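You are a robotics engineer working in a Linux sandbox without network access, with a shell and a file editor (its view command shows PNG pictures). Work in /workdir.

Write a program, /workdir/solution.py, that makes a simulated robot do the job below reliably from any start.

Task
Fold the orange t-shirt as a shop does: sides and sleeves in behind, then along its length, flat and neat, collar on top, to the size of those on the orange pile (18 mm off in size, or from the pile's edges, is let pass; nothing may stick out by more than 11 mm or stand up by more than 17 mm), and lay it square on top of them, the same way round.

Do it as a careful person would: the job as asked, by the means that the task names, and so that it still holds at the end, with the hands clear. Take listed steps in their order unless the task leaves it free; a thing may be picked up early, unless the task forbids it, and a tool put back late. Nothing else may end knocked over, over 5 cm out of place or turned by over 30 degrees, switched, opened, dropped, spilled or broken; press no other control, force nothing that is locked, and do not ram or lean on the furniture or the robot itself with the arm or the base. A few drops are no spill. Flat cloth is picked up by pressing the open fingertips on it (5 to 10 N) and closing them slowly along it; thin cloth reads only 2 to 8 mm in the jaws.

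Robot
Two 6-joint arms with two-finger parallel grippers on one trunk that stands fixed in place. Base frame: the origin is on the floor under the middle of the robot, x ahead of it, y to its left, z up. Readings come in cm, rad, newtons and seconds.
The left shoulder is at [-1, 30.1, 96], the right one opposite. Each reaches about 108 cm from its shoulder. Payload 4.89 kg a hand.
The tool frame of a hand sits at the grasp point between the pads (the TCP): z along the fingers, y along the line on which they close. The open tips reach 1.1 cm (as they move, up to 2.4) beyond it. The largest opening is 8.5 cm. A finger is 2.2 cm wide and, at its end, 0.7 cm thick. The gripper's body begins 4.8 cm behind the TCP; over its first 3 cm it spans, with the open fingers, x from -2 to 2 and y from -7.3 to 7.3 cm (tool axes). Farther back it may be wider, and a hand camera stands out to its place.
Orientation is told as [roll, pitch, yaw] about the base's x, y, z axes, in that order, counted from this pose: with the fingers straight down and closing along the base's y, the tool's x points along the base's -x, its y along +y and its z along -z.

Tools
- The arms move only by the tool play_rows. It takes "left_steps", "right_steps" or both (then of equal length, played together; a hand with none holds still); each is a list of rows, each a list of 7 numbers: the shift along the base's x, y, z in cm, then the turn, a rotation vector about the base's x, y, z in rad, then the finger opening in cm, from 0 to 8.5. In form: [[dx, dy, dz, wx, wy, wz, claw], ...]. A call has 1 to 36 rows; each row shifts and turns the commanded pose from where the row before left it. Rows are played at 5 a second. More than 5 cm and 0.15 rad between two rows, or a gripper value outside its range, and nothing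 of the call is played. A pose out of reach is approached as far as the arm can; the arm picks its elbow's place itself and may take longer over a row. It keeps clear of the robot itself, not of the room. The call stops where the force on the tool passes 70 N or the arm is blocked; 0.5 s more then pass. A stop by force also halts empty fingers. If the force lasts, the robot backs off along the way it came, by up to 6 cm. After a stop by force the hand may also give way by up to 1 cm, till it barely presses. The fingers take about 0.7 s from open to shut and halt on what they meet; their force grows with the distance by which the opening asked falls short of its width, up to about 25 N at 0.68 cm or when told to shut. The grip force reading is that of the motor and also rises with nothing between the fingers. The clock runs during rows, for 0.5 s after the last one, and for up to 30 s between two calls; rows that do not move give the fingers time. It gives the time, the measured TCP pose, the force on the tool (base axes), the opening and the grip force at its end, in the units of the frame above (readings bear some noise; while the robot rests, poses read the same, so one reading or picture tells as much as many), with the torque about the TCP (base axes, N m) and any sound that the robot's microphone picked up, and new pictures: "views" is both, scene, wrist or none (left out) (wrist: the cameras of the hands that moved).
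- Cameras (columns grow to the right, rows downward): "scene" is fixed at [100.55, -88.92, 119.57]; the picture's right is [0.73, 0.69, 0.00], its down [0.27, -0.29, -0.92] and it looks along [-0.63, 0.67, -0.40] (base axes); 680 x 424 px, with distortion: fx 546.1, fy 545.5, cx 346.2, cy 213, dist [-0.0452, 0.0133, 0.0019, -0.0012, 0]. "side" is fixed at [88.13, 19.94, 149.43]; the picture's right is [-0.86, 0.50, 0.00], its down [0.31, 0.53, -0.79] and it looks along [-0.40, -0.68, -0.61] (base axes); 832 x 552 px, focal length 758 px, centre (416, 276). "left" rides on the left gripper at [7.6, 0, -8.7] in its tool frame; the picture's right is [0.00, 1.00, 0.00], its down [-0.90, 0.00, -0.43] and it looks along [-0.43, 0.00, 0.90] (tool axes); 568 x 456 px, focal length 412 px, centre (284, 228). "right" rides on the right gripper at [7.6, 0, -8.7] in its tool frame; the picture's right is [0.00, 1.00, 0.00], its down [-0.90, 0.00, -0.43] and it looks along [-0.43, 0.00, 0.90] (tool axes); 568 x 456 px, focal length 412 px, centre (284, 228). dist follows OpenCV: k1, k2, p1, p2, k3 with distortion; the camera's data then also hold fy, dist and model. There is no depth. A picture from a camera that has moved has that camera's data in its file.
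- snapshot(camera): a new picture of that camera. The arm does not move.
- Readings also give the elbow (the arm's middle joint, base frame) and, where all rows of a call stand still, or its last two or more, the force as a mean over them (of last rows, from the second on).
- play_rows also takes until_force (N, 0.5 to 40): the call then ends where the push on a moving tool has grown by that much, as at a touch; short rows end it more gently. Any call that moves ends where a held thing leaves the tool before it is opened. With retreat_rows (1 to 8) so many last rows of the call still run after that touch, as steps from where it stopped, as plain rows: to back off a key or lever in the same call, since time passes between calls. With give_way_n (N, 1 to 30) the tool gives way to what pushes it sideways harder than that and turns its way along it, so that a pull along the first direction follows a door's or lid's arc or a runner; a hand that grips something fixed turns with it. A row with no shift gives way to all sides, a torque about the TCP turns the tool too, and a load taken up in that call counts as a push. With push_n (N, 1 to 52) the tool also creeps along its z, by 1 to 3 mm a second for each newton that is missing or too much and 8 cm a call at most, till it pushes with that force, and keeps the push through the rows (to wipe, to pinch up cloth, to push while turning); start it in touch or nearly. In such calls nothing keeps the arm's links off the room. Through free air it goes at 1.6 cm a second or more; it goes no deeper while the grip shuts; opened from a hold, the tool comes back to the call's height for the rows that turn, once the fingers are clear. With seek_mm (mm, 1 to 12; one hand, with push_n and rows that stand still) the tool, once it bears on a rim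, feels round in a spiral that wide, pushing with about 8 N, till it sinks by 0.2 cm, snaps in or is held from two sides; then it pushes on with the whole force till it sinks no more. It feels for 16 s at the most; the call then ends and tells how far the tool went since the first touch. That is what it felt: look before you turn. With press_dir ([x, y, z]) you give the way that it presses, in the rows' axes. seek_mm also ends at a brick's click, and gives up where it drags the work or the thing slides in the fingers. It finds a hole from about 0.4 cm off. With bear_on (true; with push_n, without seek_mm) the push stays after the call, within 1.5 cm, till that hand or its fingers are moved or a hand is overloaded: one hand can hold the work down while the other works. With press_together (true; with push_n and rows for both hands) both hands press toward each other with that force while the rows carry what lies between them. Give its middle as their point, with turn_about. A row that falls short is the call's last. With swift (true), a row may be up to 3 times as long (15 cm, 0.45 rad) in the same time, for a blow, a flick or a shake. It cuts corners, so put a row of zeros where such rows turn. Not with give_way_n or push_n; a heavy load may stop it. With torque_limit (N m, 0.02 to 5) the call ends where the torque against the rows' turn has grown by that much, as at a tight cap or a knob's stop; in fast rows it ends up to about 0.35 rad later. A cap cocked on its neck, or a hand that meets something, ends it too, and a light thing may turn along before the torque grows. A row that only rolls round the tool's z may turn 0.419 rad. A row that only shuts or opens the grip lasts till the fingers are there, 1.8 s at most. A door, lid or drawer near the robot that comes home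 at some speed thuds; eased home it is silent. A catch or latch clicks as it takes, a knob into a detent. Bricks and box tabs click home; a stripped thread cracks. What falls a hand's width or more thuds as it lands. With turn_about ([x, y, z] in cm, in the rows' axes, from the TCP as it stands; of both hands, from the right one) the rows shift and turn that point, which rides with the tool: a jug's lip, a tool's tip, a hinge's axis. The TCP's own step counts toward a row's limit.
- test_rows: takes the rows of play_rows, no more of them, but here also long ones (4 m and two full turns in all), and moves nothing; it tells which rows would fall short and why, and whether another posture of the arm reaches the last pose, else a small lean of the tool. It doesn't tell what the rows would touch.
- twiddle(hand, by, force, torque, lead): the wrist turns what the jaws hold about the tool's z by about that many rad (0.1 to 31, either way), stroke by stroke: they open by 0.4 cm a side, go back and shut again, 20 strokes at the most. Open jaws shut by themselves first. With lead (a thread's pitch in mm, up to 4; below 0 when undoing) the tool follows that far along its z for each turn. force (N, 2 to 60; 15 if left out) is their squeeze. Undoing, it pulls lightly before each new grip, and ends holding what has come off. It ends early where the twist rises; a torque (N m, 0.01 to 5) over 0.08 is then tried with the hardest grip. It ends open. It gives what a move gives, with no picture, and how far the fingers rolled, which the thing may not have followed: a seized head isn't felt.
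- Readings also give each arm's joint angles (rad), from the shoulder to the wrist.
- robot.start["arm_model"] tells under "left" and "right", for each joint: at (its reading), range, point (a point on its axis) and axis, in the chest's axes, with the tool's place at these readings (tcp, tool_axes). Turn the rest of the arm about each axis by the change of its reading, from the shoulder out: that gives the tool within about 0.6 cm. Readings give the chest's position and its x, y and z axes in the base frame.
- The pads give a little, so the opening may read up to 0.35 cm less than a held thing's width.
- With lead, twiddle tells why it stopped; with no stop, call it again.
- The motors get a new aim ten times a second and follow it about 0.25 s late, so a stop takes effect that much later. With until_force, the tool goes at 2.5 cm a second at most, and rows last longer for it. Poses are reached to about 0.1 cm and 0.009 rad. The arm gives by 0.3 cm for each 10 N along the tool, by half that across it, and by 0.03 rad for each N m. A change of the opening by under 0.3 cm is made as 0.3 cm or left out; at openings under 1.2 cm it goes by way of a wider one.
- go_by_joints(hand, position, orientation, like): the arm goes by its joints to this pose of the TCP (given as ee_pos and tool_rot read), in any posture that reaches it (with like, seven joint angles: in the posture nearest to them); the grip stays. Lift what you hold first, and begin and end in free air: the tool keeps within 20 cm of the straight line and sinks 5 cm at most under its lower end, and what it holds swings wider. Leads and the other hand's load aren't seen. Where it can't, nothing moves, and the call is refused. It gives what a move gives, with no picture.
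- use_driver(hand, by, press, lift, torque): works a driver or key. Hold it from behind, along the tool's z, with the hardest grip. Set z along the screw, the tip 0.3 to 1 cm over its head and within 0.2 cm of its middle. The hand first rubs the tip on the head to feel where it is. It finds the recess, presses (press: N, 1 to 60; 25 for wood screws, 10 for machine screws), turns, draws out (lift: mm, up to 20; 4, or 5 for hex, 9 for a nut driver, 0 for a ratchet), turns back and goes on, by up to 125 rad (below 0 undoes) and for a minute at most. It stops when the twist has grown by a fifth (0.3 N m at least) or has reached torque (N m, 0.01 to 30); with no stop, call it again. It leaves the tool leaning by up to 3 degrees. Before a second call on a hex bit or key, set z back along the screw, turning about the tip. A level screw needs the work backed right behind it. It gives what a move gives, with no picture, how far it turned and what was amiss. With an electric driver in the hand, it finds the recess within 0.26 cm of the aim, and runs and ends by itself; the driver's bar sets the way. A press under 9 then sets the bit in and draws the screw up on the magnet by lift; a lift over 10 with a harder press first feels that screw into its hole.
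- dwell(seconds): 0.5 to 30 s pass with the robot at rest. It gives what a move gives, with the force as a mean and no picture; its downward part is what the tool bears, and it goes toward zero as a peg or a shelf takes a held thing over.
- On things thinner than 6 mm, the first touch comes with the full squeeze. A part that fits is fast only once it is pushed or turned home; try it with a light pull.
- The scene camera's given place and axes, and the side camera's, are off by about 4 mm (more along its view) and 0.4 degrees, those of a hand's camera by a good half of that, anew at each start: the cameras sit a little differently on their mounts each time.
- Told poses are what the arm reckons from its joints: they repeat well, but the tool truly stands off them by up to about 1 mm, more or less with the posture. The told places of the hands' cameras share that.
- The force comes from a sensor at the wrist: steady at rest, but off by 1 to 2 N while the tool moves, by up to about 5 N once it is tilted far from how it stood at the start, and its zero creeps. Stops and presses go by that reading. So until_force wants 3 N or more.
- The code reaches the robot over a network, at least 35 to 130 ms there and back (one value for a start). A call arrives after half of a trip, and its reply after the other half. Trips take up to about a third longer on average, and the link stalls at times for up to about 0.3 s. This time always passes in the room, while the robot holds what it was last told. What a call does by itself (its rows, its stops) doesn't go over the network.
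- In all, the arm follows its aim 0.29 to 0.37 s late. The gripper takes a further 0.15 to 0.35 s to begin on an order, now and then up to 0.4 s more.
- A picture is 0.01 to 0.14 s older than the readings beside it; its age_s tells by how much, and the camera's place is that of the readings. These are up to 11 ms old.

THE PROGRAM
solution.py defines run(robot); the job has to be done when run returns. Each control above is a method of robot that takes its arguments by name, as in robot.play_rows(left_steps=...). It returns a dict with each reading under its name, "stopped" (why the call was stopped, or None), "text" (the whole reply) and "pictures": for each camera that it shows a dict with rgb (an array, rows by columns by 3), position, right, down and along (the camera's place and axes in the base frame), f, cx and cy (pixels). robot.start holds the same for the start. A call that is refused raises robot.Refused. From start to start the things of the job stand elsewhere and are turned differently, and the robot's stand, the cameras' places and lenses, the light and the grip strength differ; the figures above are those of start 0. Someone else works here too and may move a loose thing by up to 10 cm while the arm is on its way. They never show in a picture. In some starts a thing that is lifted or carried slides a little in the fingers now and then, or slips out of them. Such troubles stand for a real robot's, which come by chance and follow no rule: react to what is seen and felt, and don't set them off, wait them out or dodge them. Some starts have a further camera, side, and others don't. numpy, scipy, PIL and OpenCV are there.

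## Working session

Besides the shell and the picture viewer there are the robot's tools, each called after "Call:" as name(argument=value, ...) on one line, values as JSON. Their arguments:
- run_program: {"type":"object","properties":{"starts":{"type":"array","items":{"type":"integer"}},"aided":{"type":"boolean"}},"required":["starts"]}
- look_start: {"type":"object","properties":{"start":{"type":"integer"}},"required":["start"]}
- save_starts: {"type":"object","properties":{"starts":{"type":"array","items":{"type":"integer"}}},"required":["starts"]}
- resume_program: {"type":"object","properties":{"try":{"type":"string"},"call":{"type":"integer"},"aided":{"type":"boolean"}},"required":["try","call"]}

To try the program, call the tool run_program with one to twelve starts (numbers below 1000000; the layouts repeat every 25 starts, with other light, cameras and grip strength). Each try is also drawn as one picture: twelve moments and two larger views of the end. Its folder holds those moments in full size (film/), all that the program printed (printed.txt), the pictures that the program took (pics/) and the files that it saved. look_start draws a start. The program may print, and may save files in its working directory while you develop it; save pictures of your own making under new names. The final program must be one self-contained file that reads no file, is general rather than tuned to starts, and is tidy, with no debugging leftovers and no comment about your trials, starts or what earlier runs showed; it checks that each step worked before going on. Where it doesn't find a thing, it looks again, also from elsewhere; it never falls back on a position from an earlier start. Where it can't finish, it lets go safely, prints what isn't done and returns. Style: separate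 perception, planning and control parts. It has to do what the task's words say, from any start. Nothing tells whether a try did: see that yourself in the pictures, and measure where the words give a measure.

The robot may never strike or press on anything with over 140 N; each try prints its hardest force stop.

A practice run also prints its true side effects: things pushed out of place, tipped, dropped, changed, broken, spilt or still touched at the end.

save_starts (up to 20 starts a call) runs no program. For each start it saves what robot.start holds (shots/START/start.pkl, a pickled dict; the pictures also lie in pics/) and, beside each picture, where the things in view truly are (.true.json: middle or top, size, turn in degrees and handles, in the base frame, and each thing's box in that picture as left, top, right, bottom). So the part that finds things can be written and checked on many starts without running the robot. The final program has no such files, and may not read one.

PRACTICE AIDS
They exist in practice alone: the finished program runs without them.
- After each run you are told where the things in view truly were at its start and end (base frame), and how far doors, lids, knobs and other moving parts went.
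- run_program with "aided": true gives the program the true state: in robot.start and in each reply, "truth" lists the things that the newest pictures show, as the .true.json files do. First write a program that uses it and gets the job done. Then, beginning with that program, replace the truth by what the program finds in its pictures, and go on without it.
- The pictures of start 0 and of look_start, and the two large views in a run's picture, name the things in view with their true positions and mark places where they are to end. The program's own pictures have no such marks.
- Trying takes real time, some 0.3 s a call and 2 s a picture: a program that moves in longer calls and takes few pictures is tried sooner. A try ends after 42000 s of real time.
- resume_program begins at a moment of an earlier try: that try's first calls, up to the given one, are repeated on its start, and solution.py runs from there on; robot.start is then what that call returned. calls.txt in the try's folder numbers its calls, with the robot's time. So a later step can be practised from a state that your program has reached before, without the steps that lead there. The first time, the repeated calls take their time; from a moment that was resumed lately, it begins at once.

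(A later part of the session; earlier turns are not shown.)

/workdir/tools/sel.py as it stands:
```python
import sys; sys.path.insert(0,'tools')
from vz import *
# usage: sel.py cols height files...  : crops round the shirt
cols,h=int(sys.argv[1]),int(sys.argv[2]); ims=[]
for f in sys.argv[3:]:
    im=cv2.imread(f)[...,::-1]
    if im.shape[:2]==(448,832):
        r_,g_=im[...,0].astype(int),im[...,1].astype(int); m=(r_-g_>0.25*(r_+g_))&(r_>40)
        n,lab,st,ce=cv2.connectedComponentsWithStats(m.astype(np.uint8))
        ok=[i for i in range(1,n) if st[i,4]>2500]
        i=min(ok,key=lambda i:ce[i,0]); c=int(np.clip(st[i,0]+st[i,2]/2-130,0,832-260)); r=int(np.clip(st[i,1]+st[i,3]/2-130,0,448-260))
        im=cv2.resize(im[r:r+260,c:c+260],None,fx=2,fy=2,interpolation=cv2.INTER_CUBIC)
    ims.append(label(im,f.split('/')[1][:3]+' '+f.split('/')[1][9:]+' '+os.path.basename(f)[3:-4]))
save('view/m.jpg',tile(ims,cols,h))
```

Call:
run_program(starts=[181,187,176,178,183,192], aided=true)

```text
start 181: the program ran to its end; ended at 1104 s after 451 calls; force stops 0; side effects: none; picture: runs/037_start181/film.png
truly, at the start (base frame, cm): orange t-shirt middle [77.6, 9.5, 77.5], its own corners (two of the hem, then the upper outer ends) [[69.8, 7.4, 74.2], [76.5, 11.6, 74.1], [82.3, 0.7, 74.1], [69.5, 14.5, 74.3]], the middle of its top edge [88.0, 7.5, 74.2], 17% lying open
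truly, at the end (base frame, cm): orange t-shirt middle [72.1, -2.4, 74.8], its own corners (two of the hem, then the upper outer ends) [[92.0, 15.0, 75.2], [94.1, 5.7, 75.0], [59.3, -4.4, 74.9], [65.4, -11.9, 75.7]], the middle of its top edge [52.7, -12.6, 74.2], 54% lying open
Attempt 1 fell short: a side is crooked.
Attempt 2 fell short: the right fold is crooked.
Attempt 3 fell short: the hem is crooked.
The shirt is not folded on the pile as asked: the hem is crooked.

start 187: the program ran to its end; ended at 943 s after 456 calls; force stops 0; side effects: none; picture: runs/037_start187/film.png
truly, at the start (base frame, cm): orange t-shirt middle [78.1, 22.9, 77.5], its own corners (two of the hem, then the upper outer ends) [[70.5, 20.3, 74.2], [76.9, 24.8, 74.1], [83.3, 14.3, 74.1], [69.8, 27.4, 74.3]], the middle of its top edge [88.7, 21.5, 74.2], 17% lying open; folded orange t-shirt middle [80.7, -10.3, 77.1], turned -65.0 degrees; folded orange t-shirt middle [81.5, -9.5, 75.0], turned -67.0 degrees
truly, at the end (base frame, cm): orange t-shirt middle [76.4, 29.8, 74.7], its own corners (two of the hem, then the upper outer ends) [[91.8, 10.8, 77.2], [75.0, 10.2, 74.8], [50.3, 31.6, 74.4], [71.0, 41.5, 74.9]], the middle of its top edge [70.8, 50.4, 74.3], 66% lying open
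Attempt 1 fell short: a side is crooked.
Attempt 2 fell short: the shirt would not lie flat.
Attempt 3 fell short: the hem is crooked.
The shirt is not folded on the pile as asked: the hem is crooked.

start 176: the program ran to its end; ended at 1262 s after 572 calls; force stops 1, the hardest at 77 N; side effects: none; picture: runs/037_start176/film.png
truly, at the start (base frame, cm): orange t-shirt middle [61.3, 6.3, 77.5], its own corners (two of the hem, then the upper outer ends) [[53.9, 9.4, 74.2], [61.6, 8.5, 74.1], [59.4, -3.6, 74.1], [58.1, 15.2, 74.3]], the middle of its top edge [68.2, -1.8, 74.2], 17% lying open; folded orange t-shirt middle [59.0, -34.4, 77.1], turned -112.0 degrees; folded orange t-shirt middle [60.0, -34.1, 75.0], turned -115.0 degrees
truly, at the end (base frame, cm): orange t-shirt middle [57.7, -34.9, 79.2], its own corners (two of the hem, then the upper outer ends) [[72.4, -31.8, 79.0], [68.0, -42.6, 79.3], [62.0, -30.4, 79.3], [56.9, -36.5, 78.6]], the middle of its top edge [68.1, -38.6, 79.7], 29% lying open; folded orange t-shirt middle [59.0, -34.5, 77.1], turned -111.0 degrees
Attempt 1 fell short: it sticks out.
Attempt 2 fell short: the shoulders miss the hem.
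The shirt lies folded on the pile.

start 178: the program ran to its end; ended at 445 s after 354 calls; force stops 0; side effects: none; picture: runs/037_start178/film.png
truly, at the start (base frame, cm): orange t-shirt middle [63.6, -10.2, 77.5], its own corners (two of the hem, then the upper outer ends) [[55.7, -8.2, 74.2], [63.6, -7.9, 74.1], [63.2, -20.2, 74.1], [59.1, -1.9, 74.3]], the middle of its top edge [71.6, -17.2, 74.2], 17% lying open; folded orange t-shirt middle [57.2, -37.0, 77.1], turned -99.0 degrees; folded orange t-shirt middle [58.2, -37.4, 75.0], turned -101.0 degrees
truly, at the end (base frame, cm): orange t-shirt middle [48.1, 28.0, 75.4], its own corners (two of the hem, then the upper outer ends) [[46.3, 7.1, 74.2], [51.0, 4.0, 74.2], [51.4, 21.6, 76.7], [47.6, 31.9, 74.1]], the middle of its top edge [49.3, 44.3, 76.7], 33% lying open
Attempt 1 fell short: it stands up.
Attempt 2 fell short: the shirt is out of sight.
Attempt 3 fell short: the shirt is out of sight.
Attempt 4 fell short: the shirt is out of sight.
Attempt 5 fell short: the shirt is out of sight.
Attempt 6 fell short: the shirt is out of sight.
Attempt 7 fell short: the shirt is out of sight.
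Attempt 8 fell short: the shirt is out of sight.
Attempt 9 fell short: the shirt is out of sight.
Attempt 10 fell short: the shirt is out of sight.
Attempt 11 fell short: the shirt is out of sight.
Attempt 12 fell short: the shirt is out of sight.
Attempt 13 fell short: the shirt is out of sight.
Attempt 14 fell short: the shirt is out of sight.
Attempt 15 fell short: the shirt is out of sight.
The shirt is not folded on the pile as asked: the shirt is out of sight.

start 183: the program ran to its end; ended at 627 s after 278 calls; force stops 0; side effects: none; picture: runs/037_start183/film.png
truly, at the start (base frame, cm): orange t-shirt middle [53.0, 13.8, 77.5], its own corners (two of the hem, then the upper outer ends) [[45.4, 10.9, 74.2], [51.6, 15.7, 74.1], [58.5, 5.4, 74.1], [44.5, 18.0, 74.3]], the middle of its top edge [63.6, 12.8, 74.2], 17% lying open; folded orange t-shirt middle [41.6, -20.6, 77.1], turned -92.0 degrees; folded orange t-shirt middle [42.5, -20.5, 75.0], turned -95.0 degrees
truly, at the end (base frame, cm): orange t-shirt middle [40.5, -20.5, 79.2], its own corners (two of the hem, then the upper outer ends) [[52.1, -16.5, 79.9], [53.1, -24.3, 79.6], [35.8, -19.2, 78.6], [44.0, -23.7, 79.7]], the middle of its top edge [51.2, -24.4, 80.2], 28% lying open; folded orange t-shirt middle [41.6, -20.6, 77.1], turned -92.0 degrees; folded orange t-shirt middle [42.5, -20.5, 75.0], turned -95.0 degrees
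The shirt lies folded on the pile.

start 192: the program ran to its end; ended at 679 s after 301 calls; force stops 0; side effects: none; picture: runs/037_start192/film.png
truly, at the start (base frame, cm): orange t-shirt middle [61.2, -3.1, 77.5], its own corners (two of the hem, then the upper outer ends) [[53.2, -1.7, 74.2], [61.0, -0.8, 74.1], [61.6, -13.1, 74.1], [56.1, 4.9, 74.3]], the middle of its top edge [69.8, -9.4, 74.2], 17% lying open; folded orange t-shirt middle [64.8, -41.2, 77.1], turned -113.0 degrees; folded orange t-shirt middle [65.8, -40.8, 75.0], turned -115.0 degrees
truly, at the end (base frame, cm): orange t-shirt middle [63.5, -41.2, 79.3], its own corners (two of the hem, then the upper outer ends) [[77.7, -38.9, 79.2], [72.4, -48.2, 78.9], [65.9, -35.5, 80.1], [61.8, -44.9, 79.3]], the middle of its top edge [73.8, -45.5, 78.9], 26% lying open
Attempt 1 fell short: the shoulders miss the hem.
The shirt lies folded on the pile.
```

```bash
cd /workdir && cat > tools/seq.sh <<'EOF'
#!/bin/sh
for r in "$@"; do echo "== $r"; grep -E "^MOVE|LOOK|PUTDOWN|DEMAND" $r/log.txt | awk '/^MOVE/{printf "%s ", $2} /LOOK/{ if ($6=="flat") printf "(%s f%s c%s %s %s) ", $2,$7,$9,substr($11,1,1),$12; else if ($3!="string") printf "(%s) ",$2} /PUTDOWN/{printf "!PUT[%s] ", $3} END{print ""}'; done
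EOF
chmod +x tools/seq.sh; tools/seq.sh runs/037_*; grep -H "DEMAND" runs/037_start*/log.txt | sed 's/the //g; s/ is / /g; s/runs.037_start//; s/.log.txt:  DEMAND 0//' | tr -d "'" | cut -c1-200
```

```text
== runs/037_start176
(1) string string ends (4 f0.742 c0.931 N ) hem (5 f0.904 c0.928 F FLAT) hem (6 f0.913 c0.942 T FLAT) crease (7) side (8) length (9) stack !PUT[] string string ends !PUT[shirt] (13 f0.519 c0.602 N ) string ends (15 f0.441 c0.543 N ) string ends (17 f0.695 c0.923 N ) hem (18 f0.907 c0.937 T FLAT) crease (19) side (20) length (21) !PUT[] (22) string string ends (25 f0.707 c0.927 N ) hem (26 f0.861 c0.926 F FLAT) hem (27 f0.874 c0.941 T ) side (28 f0.928 c0.93 T FLAT) crease (29) side (30) length (31) stack !PUT[] 
== runs/037_start178
(1) string ends (3 f0.532 c0.645 N ) string ends (5 f0.746 c0.936 N ) hem (6 f0.895 c0.915 T FLAT) crease (7) side (8) length (9) stack !PUT[] string !PUT[] !PUT[] !PUT[] !PUT[] !PUT[] !PUT[] !PUT[] !PUT[] !PUT[] !PUT[] !PUT[] !PUT[] !PUT[] !PUT[] 
== runs/037_start181
(1) string ends (3 f0.679 c0.9 N ) hem !PUT[shirt] (4 f0.571 c0.719 N ) string ends (6 f0.779 c0.943 N ) cuffs (7 f0.77 c0.95 N ) hem (8 f0.92 c0.92 F FLAT) cuffs (9 f0.706 c0.911 N ) hem (10 f0.863 c0.924 F ) side !PUT[in] (11 f0.817 c0.915 T ) cuffs (12 f0.755 c0.919 N ) hem (13 f0.919 c0.925 T FLAT) crease (14) side (15) length !PUT[pinch] (16) length (17) !PUT[] (18) string ends (20 f0.777 c0.913 N ) cuffs (21 f0.762 c0.946 N ) hem (22 f0.875 c0.911 F ) hem (23 f0.923 c0.941 T FLAT) crease (24) side (25) !PUT[] (26) cuffs (27 f0.608 c0.839 N ) hem (28 f0.836 c0.901 T ) hem (29 f0.914 c0.933 T FLAT) crease (30) side (31) !PUT[] 
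== runs/037_start183
(1) string ends (3 f0.602 c0.784 F ) string ends (5 f0.52 c0.668 N ) string ends !PUT[shirt] (7 f0.518 c0.544 N ) string ends (9 f0.708 c0.936 N ) hem (10 f0.928 c0.94 F FLAT) hem (11 f0.866 c0.917 T FLAT) crease (12) side (13) length (14) stack !PUT[] 
== runs/037_start187
(1) string ends (3 f0.596 c0.785 N ) string ends (5 f0.673 c0.902 N ) side (6 f0.959 c0.96 T FLAT) crease (7) side (8) length (9) !PUT[] (10) string string ends (13 f0.6 c0.861 N ) hem (14 f0.703 c0.858 N ) cuffs (15 f0.636 c0.872 N ) hem (16 f0.662 c0.866 N ) side (17 f0.699 c0.884 N ) hem (18 f0.724 c0.826 N ) string ends (20 f0.641 c0.879 N ) cuffs (21 f0.77 c0.955 N ) side (22 f0.761 c0.932 N ) side (23 f0.904 c0.947 T ) cuffs (24 f0.755 c0.943 N ) !PUT[] (25 f0.755 c0.943 N ) hem (26 f0.836 c0.9 T FLAT) crease (27) !PUT[] 
== runs/037_start192
(1) string ends (3 f0.695 c0.882 N ) hem (4 f0.844 c0.944 N FLAT) hem (5 f0.942 c0.945 T FLAT) crease (6) side (7) length (8) !PUT[] (9) string string ends (12 f0.707 c0.934 N ) hem (13 f0.912 c0.937 F FLAT) hem (14 f0.917 c0.937 T FLAT) crease (15) side (16) length (17) stack !PUT[] 
176 {outline wrong: 0.67, hem crooked: 0.08, right side uneven: 0.41, left fold crooked: 0.34}
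176 {outline wrong: 0.49, hem crooked: 0.46, right fold crooked: 0.39, left fold crooked: 0.51}
176 {size wrong: 0.3, shoulders miss hem: 0.25, a side crooked: 0.57, "front isnt on top": 0.15}
176 {it sticks out: 4.47, it leaves pile bare: 3.2, it stands up: 2.07, "front isnt on top": 0.15}
176 {outline wrong: 0.51, hem crooked: 0.62, right fold crooked: 0.23, left side uneven: 0.35}
176 {outline wrong: 0.46, hem crooked: 0.4, right fold crooked: 0.58, left fold crooked: 0.47}
176 {size wrong: 0.94, shoulders miss hem: 1.07, a side crooked: 0.39, "front isnt on top": 0.27}
176 {outline wrong: 0.59, hem crooked: 0.21, right side uneven: 0.58, left fold crooked: 0.59}
176 {outline wrong: 0.37, hem crooked: 0.64, right fold crooked: 0.3, left fold crooked: 0.23}
176 {size wrong: 0.58, shoulders miss hem: 0.77, a side crooked: 0.68, "front isnt on top": 0.21}
176 {it sticks out: 0.93, it leaves pile bare: 0.0, it stands up: 0.52, "front isnt on top": 0.24}
178 {outline wrong: 0.63, hem crooked: 0.13, right fold crooked: 0.4, left side uneven: 0.31}
178 {outline wrong: 0.47, hem crooked: 0.5, right fold crooked: 0.47, left fold crooked: 0.32}
178 {size wrong: 0.43, shoulders miss hem: 0.65, a side crooked: 0.27, "front isnt on top": 0.27}
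178 {it sticks out: 1.89, it leaves pile bare: 0.35, it stands up: 2.67, "front isnt on top": 0.54}
181 {outline wrong: 0.72, hem crooked: 0.32, right fold crooked: 0.32, left side uneven: 0.58}
181 {outline wrong: 0.4, hem crooked: 0.59, right fold crooked: 0.38, left fold crooked: 0.39}
181 {outline wrong: 0.33, hem crooked: 0.66, right fold crooked: 0.3, left fold crooked: 0.72}
181 {size wrong: 3.02, shoulders miss hem: 1.85, a side crooked: 4.46, "front isnt on top": 0.23}
181 {outline wrong: 0.46, hem crooked: 0.7, right side uneven: 0.41, left fold crooked: 0.3}
181 {outline wrong: 0.38, hem crooked: 0.84, right fold crooked: 1.06, left fold crooked: 0.25}
181 {outline wrong: 0.65, hem crooked: 0.19, right side uneven: 0.49, left fold crooked: 0.3}
181 {outline wrong: 0.42, hem crooked: 1.11, right fold crooked: 0.26, left fold crooked: 0.55}
183 {outline wrong: 0.71, hem crooked: 0.11, right fold crooked: 0.22, left side uneven: 0.76}
183 {outline wrong: 0.4, hem crooked: 0.47, right fold crooked: 0.26, left fold crooked: 0.36}
183 {size wrong: 0.19, shoulders miss hem: 0.26, a side crooked: 0.44, "front isnt on top": 0.2}
183 {it sticks out: 0.73, it leaves pile bare: 0.0, it stands up: 0.52, "front isnt on top": 0.22}
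187 {outline wrong: 0.53, hem crooked: 0.94, right fold crooked: 0.16, left side uneven: 0.26}
187 {outline wrong: 0.4, hem crooked: 0.83, right fold crooked: 0.46, left fold crooked: 0.42}
187 {size wrong: 0.84, shoulders miss hem: 1.08, a side crooked: 1.27, "front isnt on top": 0.39}
187 {outline wrong: 1.05, hem crooked: 2.05, right fold crooked: 1.55, left side uneven: 1.32}
192 {outline wrong: 0.47, hem crooked: 0.16, right fold crooked: 0.46, left side uneven: 0.49}
192 {outline wrong: 0.39, hem crooked: 0.88, right fold crooked: 0.14, left fold crooked: 0.62}
192 {size wrong: 0.91, shoulders miss hem: 1.22, a side crooked: 0.79, "front isnt on top": 0.21}
192 {outline wrong: 0.46, hem crooked: 0.69, right side uneven: 0.61, left fold crooked: 0.68}
192 {outline wrong: 0.5, hem crooked: 0.87, right fold crooked: 0.66, left fold crooked: 0.98}
192 {size wrong: 0.79, shoulders miss hem: 0.07, a side crooked: 0.82, "front isnt on top": 0.22}
192 {it sticks out: 0.2, it leaves pile bare: 0.0, it stands up: 0.52, "front isnt on top": 0.22}
```

```bash
cd /workdir && grep -H -E "TRUE corners|RELIEF" runs/037_start*/log.txt | sed 's/runs.037_start//; s/.log.txt://' | cut -c1-230; grep -n -B4 -A3 "70 N\|passed\|blocked" runs/037_start176/log.txt | cut -c1-420 | head -20
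```

```text
176  RELIEF 1 top 80.27 peaks [([2.0, -11.0], 82.9), ([7.0, -10.0], 82.5), ([10.0, -8.0], 82.2), ([7.0, 3.0], 81.8), ([4.0, -4.0], 81.6), ([-3.0, -3.0], 81.4), ([9.0, -2.0], 81.4), ([8.0, 9.0], 81.1), ([-4.0, -8.0], 81.0)] known 4
176  RELIEF 2 top 80.07 peaks [([13.0, -7.0], 82.7), ([4.0, -11.0], 81.5), ([7.0, -9.0], 81.5), ([9.0, -3.0], 81.2), ([-4.0, -2.0], 81.1), ([7.0, 9.0], 81.0), ([9.0, 2.0], 81.0), ([-2.0, -11.0], 80.9)] known 426 true top 81.8
176  RELIEF 3 top 79.87 peaks [([13.0, -7.0], 82.6), ([3.0, -12.0], 81.3), ([8.0, -8.0], 81.3), ([7.0, 9.0], 81.0), ([9.0, 1.0], 81.0), ([4.0, -4.0], 80.9), ([9.0, -4.0], 80.8), ([1.0, 1.0], 80.6)] known 425 true top 81.6
176  RELIEF 4 top 79.97 peaks [([13.0, -8.0], 82.8), ([6.0, -11.0], 81.3), ([5.0, -4.0], 81.1), ([9.0, -3.0], 81.1), ([8.0, -7.0], 80.9), ([9.0, 4.0], 80.8), ([8.0, 9.0], 80.7)] known 425 true top 81.4
176  TRUE corners in pile frame [[1.6, -14.2], [-8.8, 8.5], [6.6, 11.5], [19.7, -9.5]] neck [ 2.  10.1] 78.3 top 81.4
176  RELIEF 5 top 79.77 peaks [([13.0, -7.0], 82.5), ([6.0, -11.0], 81.1), ([5.0, -4.0], 80.9), ([9.0, -3.0], 80.9), ([8.0, -7.0], 80.8), ([8.0, 4.0], 80.6), ([1.0, 0.0], 80.5), ([5.0, 0.0], 80.5), ([8.0, 9.0], 80.5)] known 430 tr
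176  RELIEF 6 top 80.07 peaks [([8.0, -7.0], 81.5), ([-6.0, 11.0], 81.4), ([8.0, -2.0], 81.3), ([8.0, 2.0], 81.2), ([4.0, -11.0], 80.8)] known 391 true top 81.9
176  RELIEF 7 top 79.97 peaks [([8.0, -9.0], 81.0), ([8.0, -4.0], 80.7)] known 397 true top 81.2
176  RELIEF 8 top 79.87 peaks [([-9.0, -9.0], 80.6)] known 399 true top 80.9
176  TRUE corners in pile frame [[-11.7, -11.0], [-11.1, 11.0], [9.9, 11.3], [9.6, -11.8]] neck [0.  9.9] 79.7 top 80.9
178  RELIEF 1 top 80.85 peaks [([0.0, -8.0], 83.8), ([3.0, -4.0], 83.6), ([-6.0, 3.0], 83.5), ([-4.0, -12.0], 83.5), ([4.0, -0.0], 82.9), ([-7.0, -3.0], 81.7), ([-2.0, 3.0], 81.7)] known 410 true top 83.6
178  TRUE corners in pile frame [[-5.7, -14.9], [-10.3, 9.3], [10.4, 12.4], [13.2, -9.0]] neck [-2.4  5.7] 79.1 top 83.6
178  RELIEF 2 top 80.85 peaks [([-0.0, -9.0], 83.8), ([3.0, -5.0], 83.7), ([-6.0, 3.0], 83.6), ([-4.0, -12.0], 83.6), ([4.0, -1.0], 83.1), ([-7.0, -2.0], 81.8), ([5.0, 4.0], 81.7)] known 408 true top 83.6
183  RELIEF 1 top 80.11 peaks [([-7.0, -9.0], 81.7), ([-7.0, -4.0], 81.3), ([-3.0, -5.0], 81.2), ([-5.0, -1.0], 81.0), ([9.0, -9.0], 81.0), ([9.0, -3.0], 80.9)] known 374 true top 82.2
183  RELIEF 2 top 79.71 peaks [([9.0, -2.0], 80.6), ([-8.0, -9.0], 80.5), ([-4.0, -5.0], 80.4)] known 390 true top 81.2
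183  RELIEF 3 top 79.71 peaks [([-4.0, -5.0], 80.5)] known 391 true top 81.1
183  RELIEF 4 top 79.81 peaks [([-4.0, -6.0], 80.5)] known 389 true top 81.1
183  TRUE corners in pile frame [[-9.9, -11.1], [-9.8, 11.2], [10.7, 10.9], [11.2, -11.2]] neck [-3.2 10. ] 80.2 top 81.1
192  RELIEF 1 top 80.43 peaks [([-6.0, 9.0], 81.8), ([6.0, 2.0], 81.8), ([-9.0, -1.0], 81.7), ([-9.0, -8.0], 81.4), ([6.0, -3.0], 81.3)] known 343 true top 82.5
192  RELIEF 2 top 80.23 peaks [([-9.0, 1.0], 81.2), ([-9.0, -5.0], 80.9), ([5.0, -9.0], 80.9), ([6.0, 0.0], 80.9)] known 361 true top 81.6
192  RELIEF 3 top 80.23 peaks [([-9.0, 2.0], 81.0), ([-9.0, -4.0], 80.9), ([-6.0, 10.0], 80.9), ([6.0, 0.0], 80.9)] known 360 true top 81.6
192  RELIEF 4 top 80.23 peaks [([-9.0, -3.0], 80.9)] known 359 true top 81.6
192  TRUE corners in pile frame [[-10.6, -11.3], [-10.0, 10.6], [9.9, 10.6], [10.4, -11.0]] neck [-0.2 10.2] 78.9 top 81.6
383-#303 [6705s] t=657.9 n=6   R[44.0,-26.4,118.5] [0.0,-0.0,0.0] F[0.2,0.4,-0.2] o8.53 g0.1
384-#304 [6708s] t=661.6 n=15   L[35.9,28.6,80.0] [0.0,-0.0,-1.46] F[0.3,0.0,-0.5] o4.63 g0.1
385-#305 [6719s] t=663.7 n=7 {'until_force': 6.0}  L[36.0,28.6,76.5] [0.0,-0.0,-1.46] F[1.3,0.2,0.1] o4.63 g0.0
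386-#306 [6720s] t=665.0 n=3 {'push_n': 6.0}  L[36.0,28.7,76.1] [0.0,0.0,-1.46] F[1.0,0.3,6.5] o4.63 g0.5
387:#307 [6776s] t=667.5 n=4  stopped in row 4 (left hand): the force on the tool passed its limit at 77 N (the readings are from after the stop); the commanded pose is now the measured one L[35.9,28.6,76.4] [-0.0,0.0,-1.46] F[0.5,0.3,-0.7] o0.36 g29.6
388-#308 [6910s] t=673.5 n=26   L[63.5,55.2,132.4] [0.0,0.0,-1.57] F[0.4,0.1,-1.0] o0.36 g29.8
389-#309 [7030s] t=678.6 n=22   L[63.4,-2.0,77.7] [0.0,0.0,-1.57] F[1.0,1.1,0.1] o0.36 g30.2
390-#310 [7073s] t=680.5 n=3   L[63.4,-1.9,77.8] [0.0,0.0,-1.57] F[0.9,0.0,-0.3] o3.23 g0.1
```

```bash
cd /workdir && python3 tools/sel.py 4 330 runs/037_start176/raw09*.png runs/037_start176/relief01*.png runs/037_start178/raw09*.png runs/037_start178/relief01*.png runs/037_start176/raw21*.png runs/037_start187/raw09*.png runs/037_start192/raw08*.png runs/037_start181/raw1[567]*.png runs/037_start181/raw25*.png runs/037_start181/raw31*.png; python3 tools/pinchstats.py 37 stack | cut -c1-150 | grep -E "==|EMPTY|o 5\.[56]"; grep -n -A30 "MOVE string" runs/037_start178/log.txt | tail -32 | cut -c1-200 | grep -v snap
```

```text
== crease 24 empty 0 leaning 3
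== cuffs 16 empty 0 leaning 5
== ends 40 empty 0 leaning 0
== hem 48 empty 0 leaning 4
== length fold 20 empty 1 leaning 20
   037_start181 #239 R [62.7 33.1] lean x 0.23 y 0.01 o 4.4 low 0.23 hi 0.28 F 6.0 -> low 0.22 F 4.6 o 0.00 EMPTY
== side 12 empty 0 leaning 0
== side fold 22 empty 0 leaning 1
== stack 10 empty 0 leaning 10
   037_start176 #140 L [75.6 -1.6] lean x 0.18 y 0.09 o 5.6 low 0.22 hi 0.78 F 8.1 -> low 0.45 F 9.2 o 0.69 
   037_start176 #140 R [ 62.4 -11.3] lean x 0.18 y 0.08 o 5.6 low 0.04 hi 0.54 F 5.9 -> low 0.19 F 4.2 o 0.43 
   037_start176 #530 L [78.  -3.7] lean x 0.17 y 0.10 o 5.5 low -0.02 hi 0.59 F 7.2 -> low 0.30 F 9.1 o 0.69 
   037_start176 #530 R [ 62.7 -11.4] lean x 0.17 y 0.08 o 5.6 low 0.15 hi 0.65 F 5.8 -> low 0.23 F 6.0 o 0.80 
   037_start178 #145 R [70.4  0.2] lean x 0.18 y 0.10 o 5.6 low -0.01 hi 0.60 F 9.6 -> low -0.04 F 4.6 o 0.59 
   037_start183 #221 L [80.9  4. ] lean x 0.18 y 0.07 o 5.6 low 0.28 hi 0.71 F 6.6 -> low 0.35 F 8.1 o 0.68 
   037_start183 #221 R [69.6 -8.1] lean x 0.18 y 0.10 o 5.6 low -0.01 hi 0.61 F 7.2 -> low 0.14 F 7.5 o 0.68 
   037_start192 #247 L [75.  -7.6] lean x 0.20 y 0.10 o 5.6 low 0.07 hi 0.68 F 7.5 -> low 0.49 F 9.0 o 0.75 
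   037_start192 #247 R [ 60.4 -12.8] lean x 0.20 y 0.07 o 5.6 low 0.27 hi 0.70 F 7.3 -> low 0.34 F 7.6 o 0.65 
== string 26 empty 0 leaning 1
--
226:MOVE string {'right': ([57.8, -36.6], [45.8, 40.6, 75.3])} way [-0.3   0.96] slack 0.0
227-#167 [2737s] t=354.5 n=2   L[44.0,38.0,118.4] [-0.0,0.0,0.0] F[-0.5,0.0,-0.6] o7.96 g0.0
228-#168 [2740s] t=358.2 n=15   R[57.8,-36.5,85.1] [0.0,0.0,1.43] F[-0.1,0.0,1.3] o5.0 g0.1
229-#169 [2759s] t=360.3 n=7 {'until_force': 6.0}  R[57.8,-36.5,81.6] [0.0,0.0,1.42] F[0.0,0.1,1.9] o5.03 g0.1
230-#170 [2773s] t=361.6 n=3 {'push_n': 6.0}  R[57.8,-36.5,81.4] [0.0,0.0,1.42] F[0.2,-0.1,1.4] o5.03 g0.2
231-#171 [2788s] t=362.9 n=3 {'push_n': 6.0}  R[57.8,-36.6,81.2] [0.0,0.0,1.42] F[0.5,-0.4,1.9] o5.03 g0.1
232-#172 [2805s] t=364.2 n=3 {'push_n': 6.0}  R[57.8,-36.6,81.0] [0.0,0.0,1.42] F[0.5,-0.1,3.5] o5.03 g0.4
233-#173 [2852s] t=367.8 n=5   R[57.8,-36.5,81.3] [0.0,0.0,1.43] F[0.7,-0.4,1.8] o0.41 g22.5
234-#174 [2904s] t=371.9 n=17   R[62.5,-14.0,132.4] [-0.05,-0.01,1.87] F[0.4,-0.4,-0.6] o0.41 g23.0
235-#175 [2976s] t=377.0 n=22   R[45.7,40.5,77.8] [-0.03,-0.04,1.87] F[0.8,-0.8,2.7] o0.41 g23.2
236-#176 [3017s] t=379.3 n=3   R[45.7,40.5,77.8] [-0.03,-0.04,1.87] F[0.5,-0.7,0.9] o3.16 g0.0
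237-#177 [3049s] t=381.6 n=8   R[45.0,42.0,86.8] [-0.1,-0.12,1.88] F[0.1,0.1,0.1] o3.2 g0.0
238-#178 [3055s] t=383.2 n=17   L[44.0,37.8,118.5] [0.05,-0.01,0.0] F[-0.9,0.1,-0.5] o8.52 g0.2 R[45.0,42.0,88.0] [-0.12,-0.12,1.88] F[-0.1,0.1,0.6] o8.52 g0.0 right hand out of reach, approached as f
239-#179 [3056s] t=384.1 n=16   L[44.2,37.5,118.7] [0.05,0.0,0.0] F[-0.6,0.3,-1.2] o8.52 g0.1 R[45.1,41.8,88.1] [-0.11,-0.12,1.87] F[0.4,0.1,0.1] o8.52 g0.0 right hand out of reach, approached as far 
240-#180 [3056s] t=385.0 n=16   L[44.5,37.1,118.9] [0.05,0.01,0.0] F[-0.5,0.3,-0.7] o8.52 g0.0 R[45.1,41.3,88.6] [-0.1,-0.12,1.85] F[0.0,-0.3,0.2] o8.52 g0.0 right hand out of reach, approached as far
243-#183 [3058s] t=386.3 n=17   L[44.5,36.8,118.9] [0.17,-0.01,0.0] F[-1.2,0.1,-1.3] o8.52 g0.0 R[45.1,41.4,90.2] [-0.12,-0.11,1.86] F[0.4,0.2,0.1] o8.52 g0.0 left hand out of reach, approached as far
244-#184 [3059s] t=387.2 n=15   L[44.5,36.6,119.0] [0.17,-0.01,0.0] F[-1.0,0.5,-1.3] o8.52 g0.1 R[45.1,41.2,90.3] [-0.12,-0.11,1.84] F[0.7,0.1,0.0] o8.52 g0.1 left hand out of reach, approached as far
245-#185 [3060s] t=388.1 n=15   L[44.6,36.4,119.1] [0.17,-0.01,0.0] F[-1.2,0.1,-1.5] o8.52 g0.0 R[45.1,40.9,90.5] [-0.12,-0.11,1.84] F[0.2,0.4,0.4] o8.52 g0.1 right hand out of reach, approached as fa
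248-#188 [3062s] t=389.3 n=21   L[44.6,36.3,119.1] [0.22,-0.02,0.0] F[-1.3,0.8,-0.9] o8.52 g0.1 R[45.0,40.9,90.5] [-0.12,-0.11,1.84] F[-0.2,0.0,0.6] o8.52 g0.2 right hand out of reach, approached as f
249-#189 [3062s] t=390.2 n=20   L[44.5,36.0,119.2] [0.22,-0.02,0.0] F[-1.1,0.6,-0.9] o8.52 g0.0 R[45.1,40.7,90.6] [-0.12,-0.11,1.84] F[0.7,0.1,0.9] o8.52 g0.1 right hand out of reach, approached as fa
250-#190 [3063s] t=391.1 n=20   L[44.6,35.9,119.4] [0.21,-0.01,0.0] F[-1.4,0.2,-1.6] o8.52 g0.0 R[45.1,40.5,90.7] [-0.12,-0.11,1.83] F[0.1,-0.1,0.6] o8.52 g0.1 right hand out of reach, approached as f
253-#193 [3065s] t=392.0 n=21  stopped in row 2 (left hand): the arm was blocked (arm near the other arm); the commanded pose is now the measured one L[44.6,35.9,119.4] [0.21,-0.01,0.0] F[-1.4,0.4,-1.
256-PUTDOWN None
```

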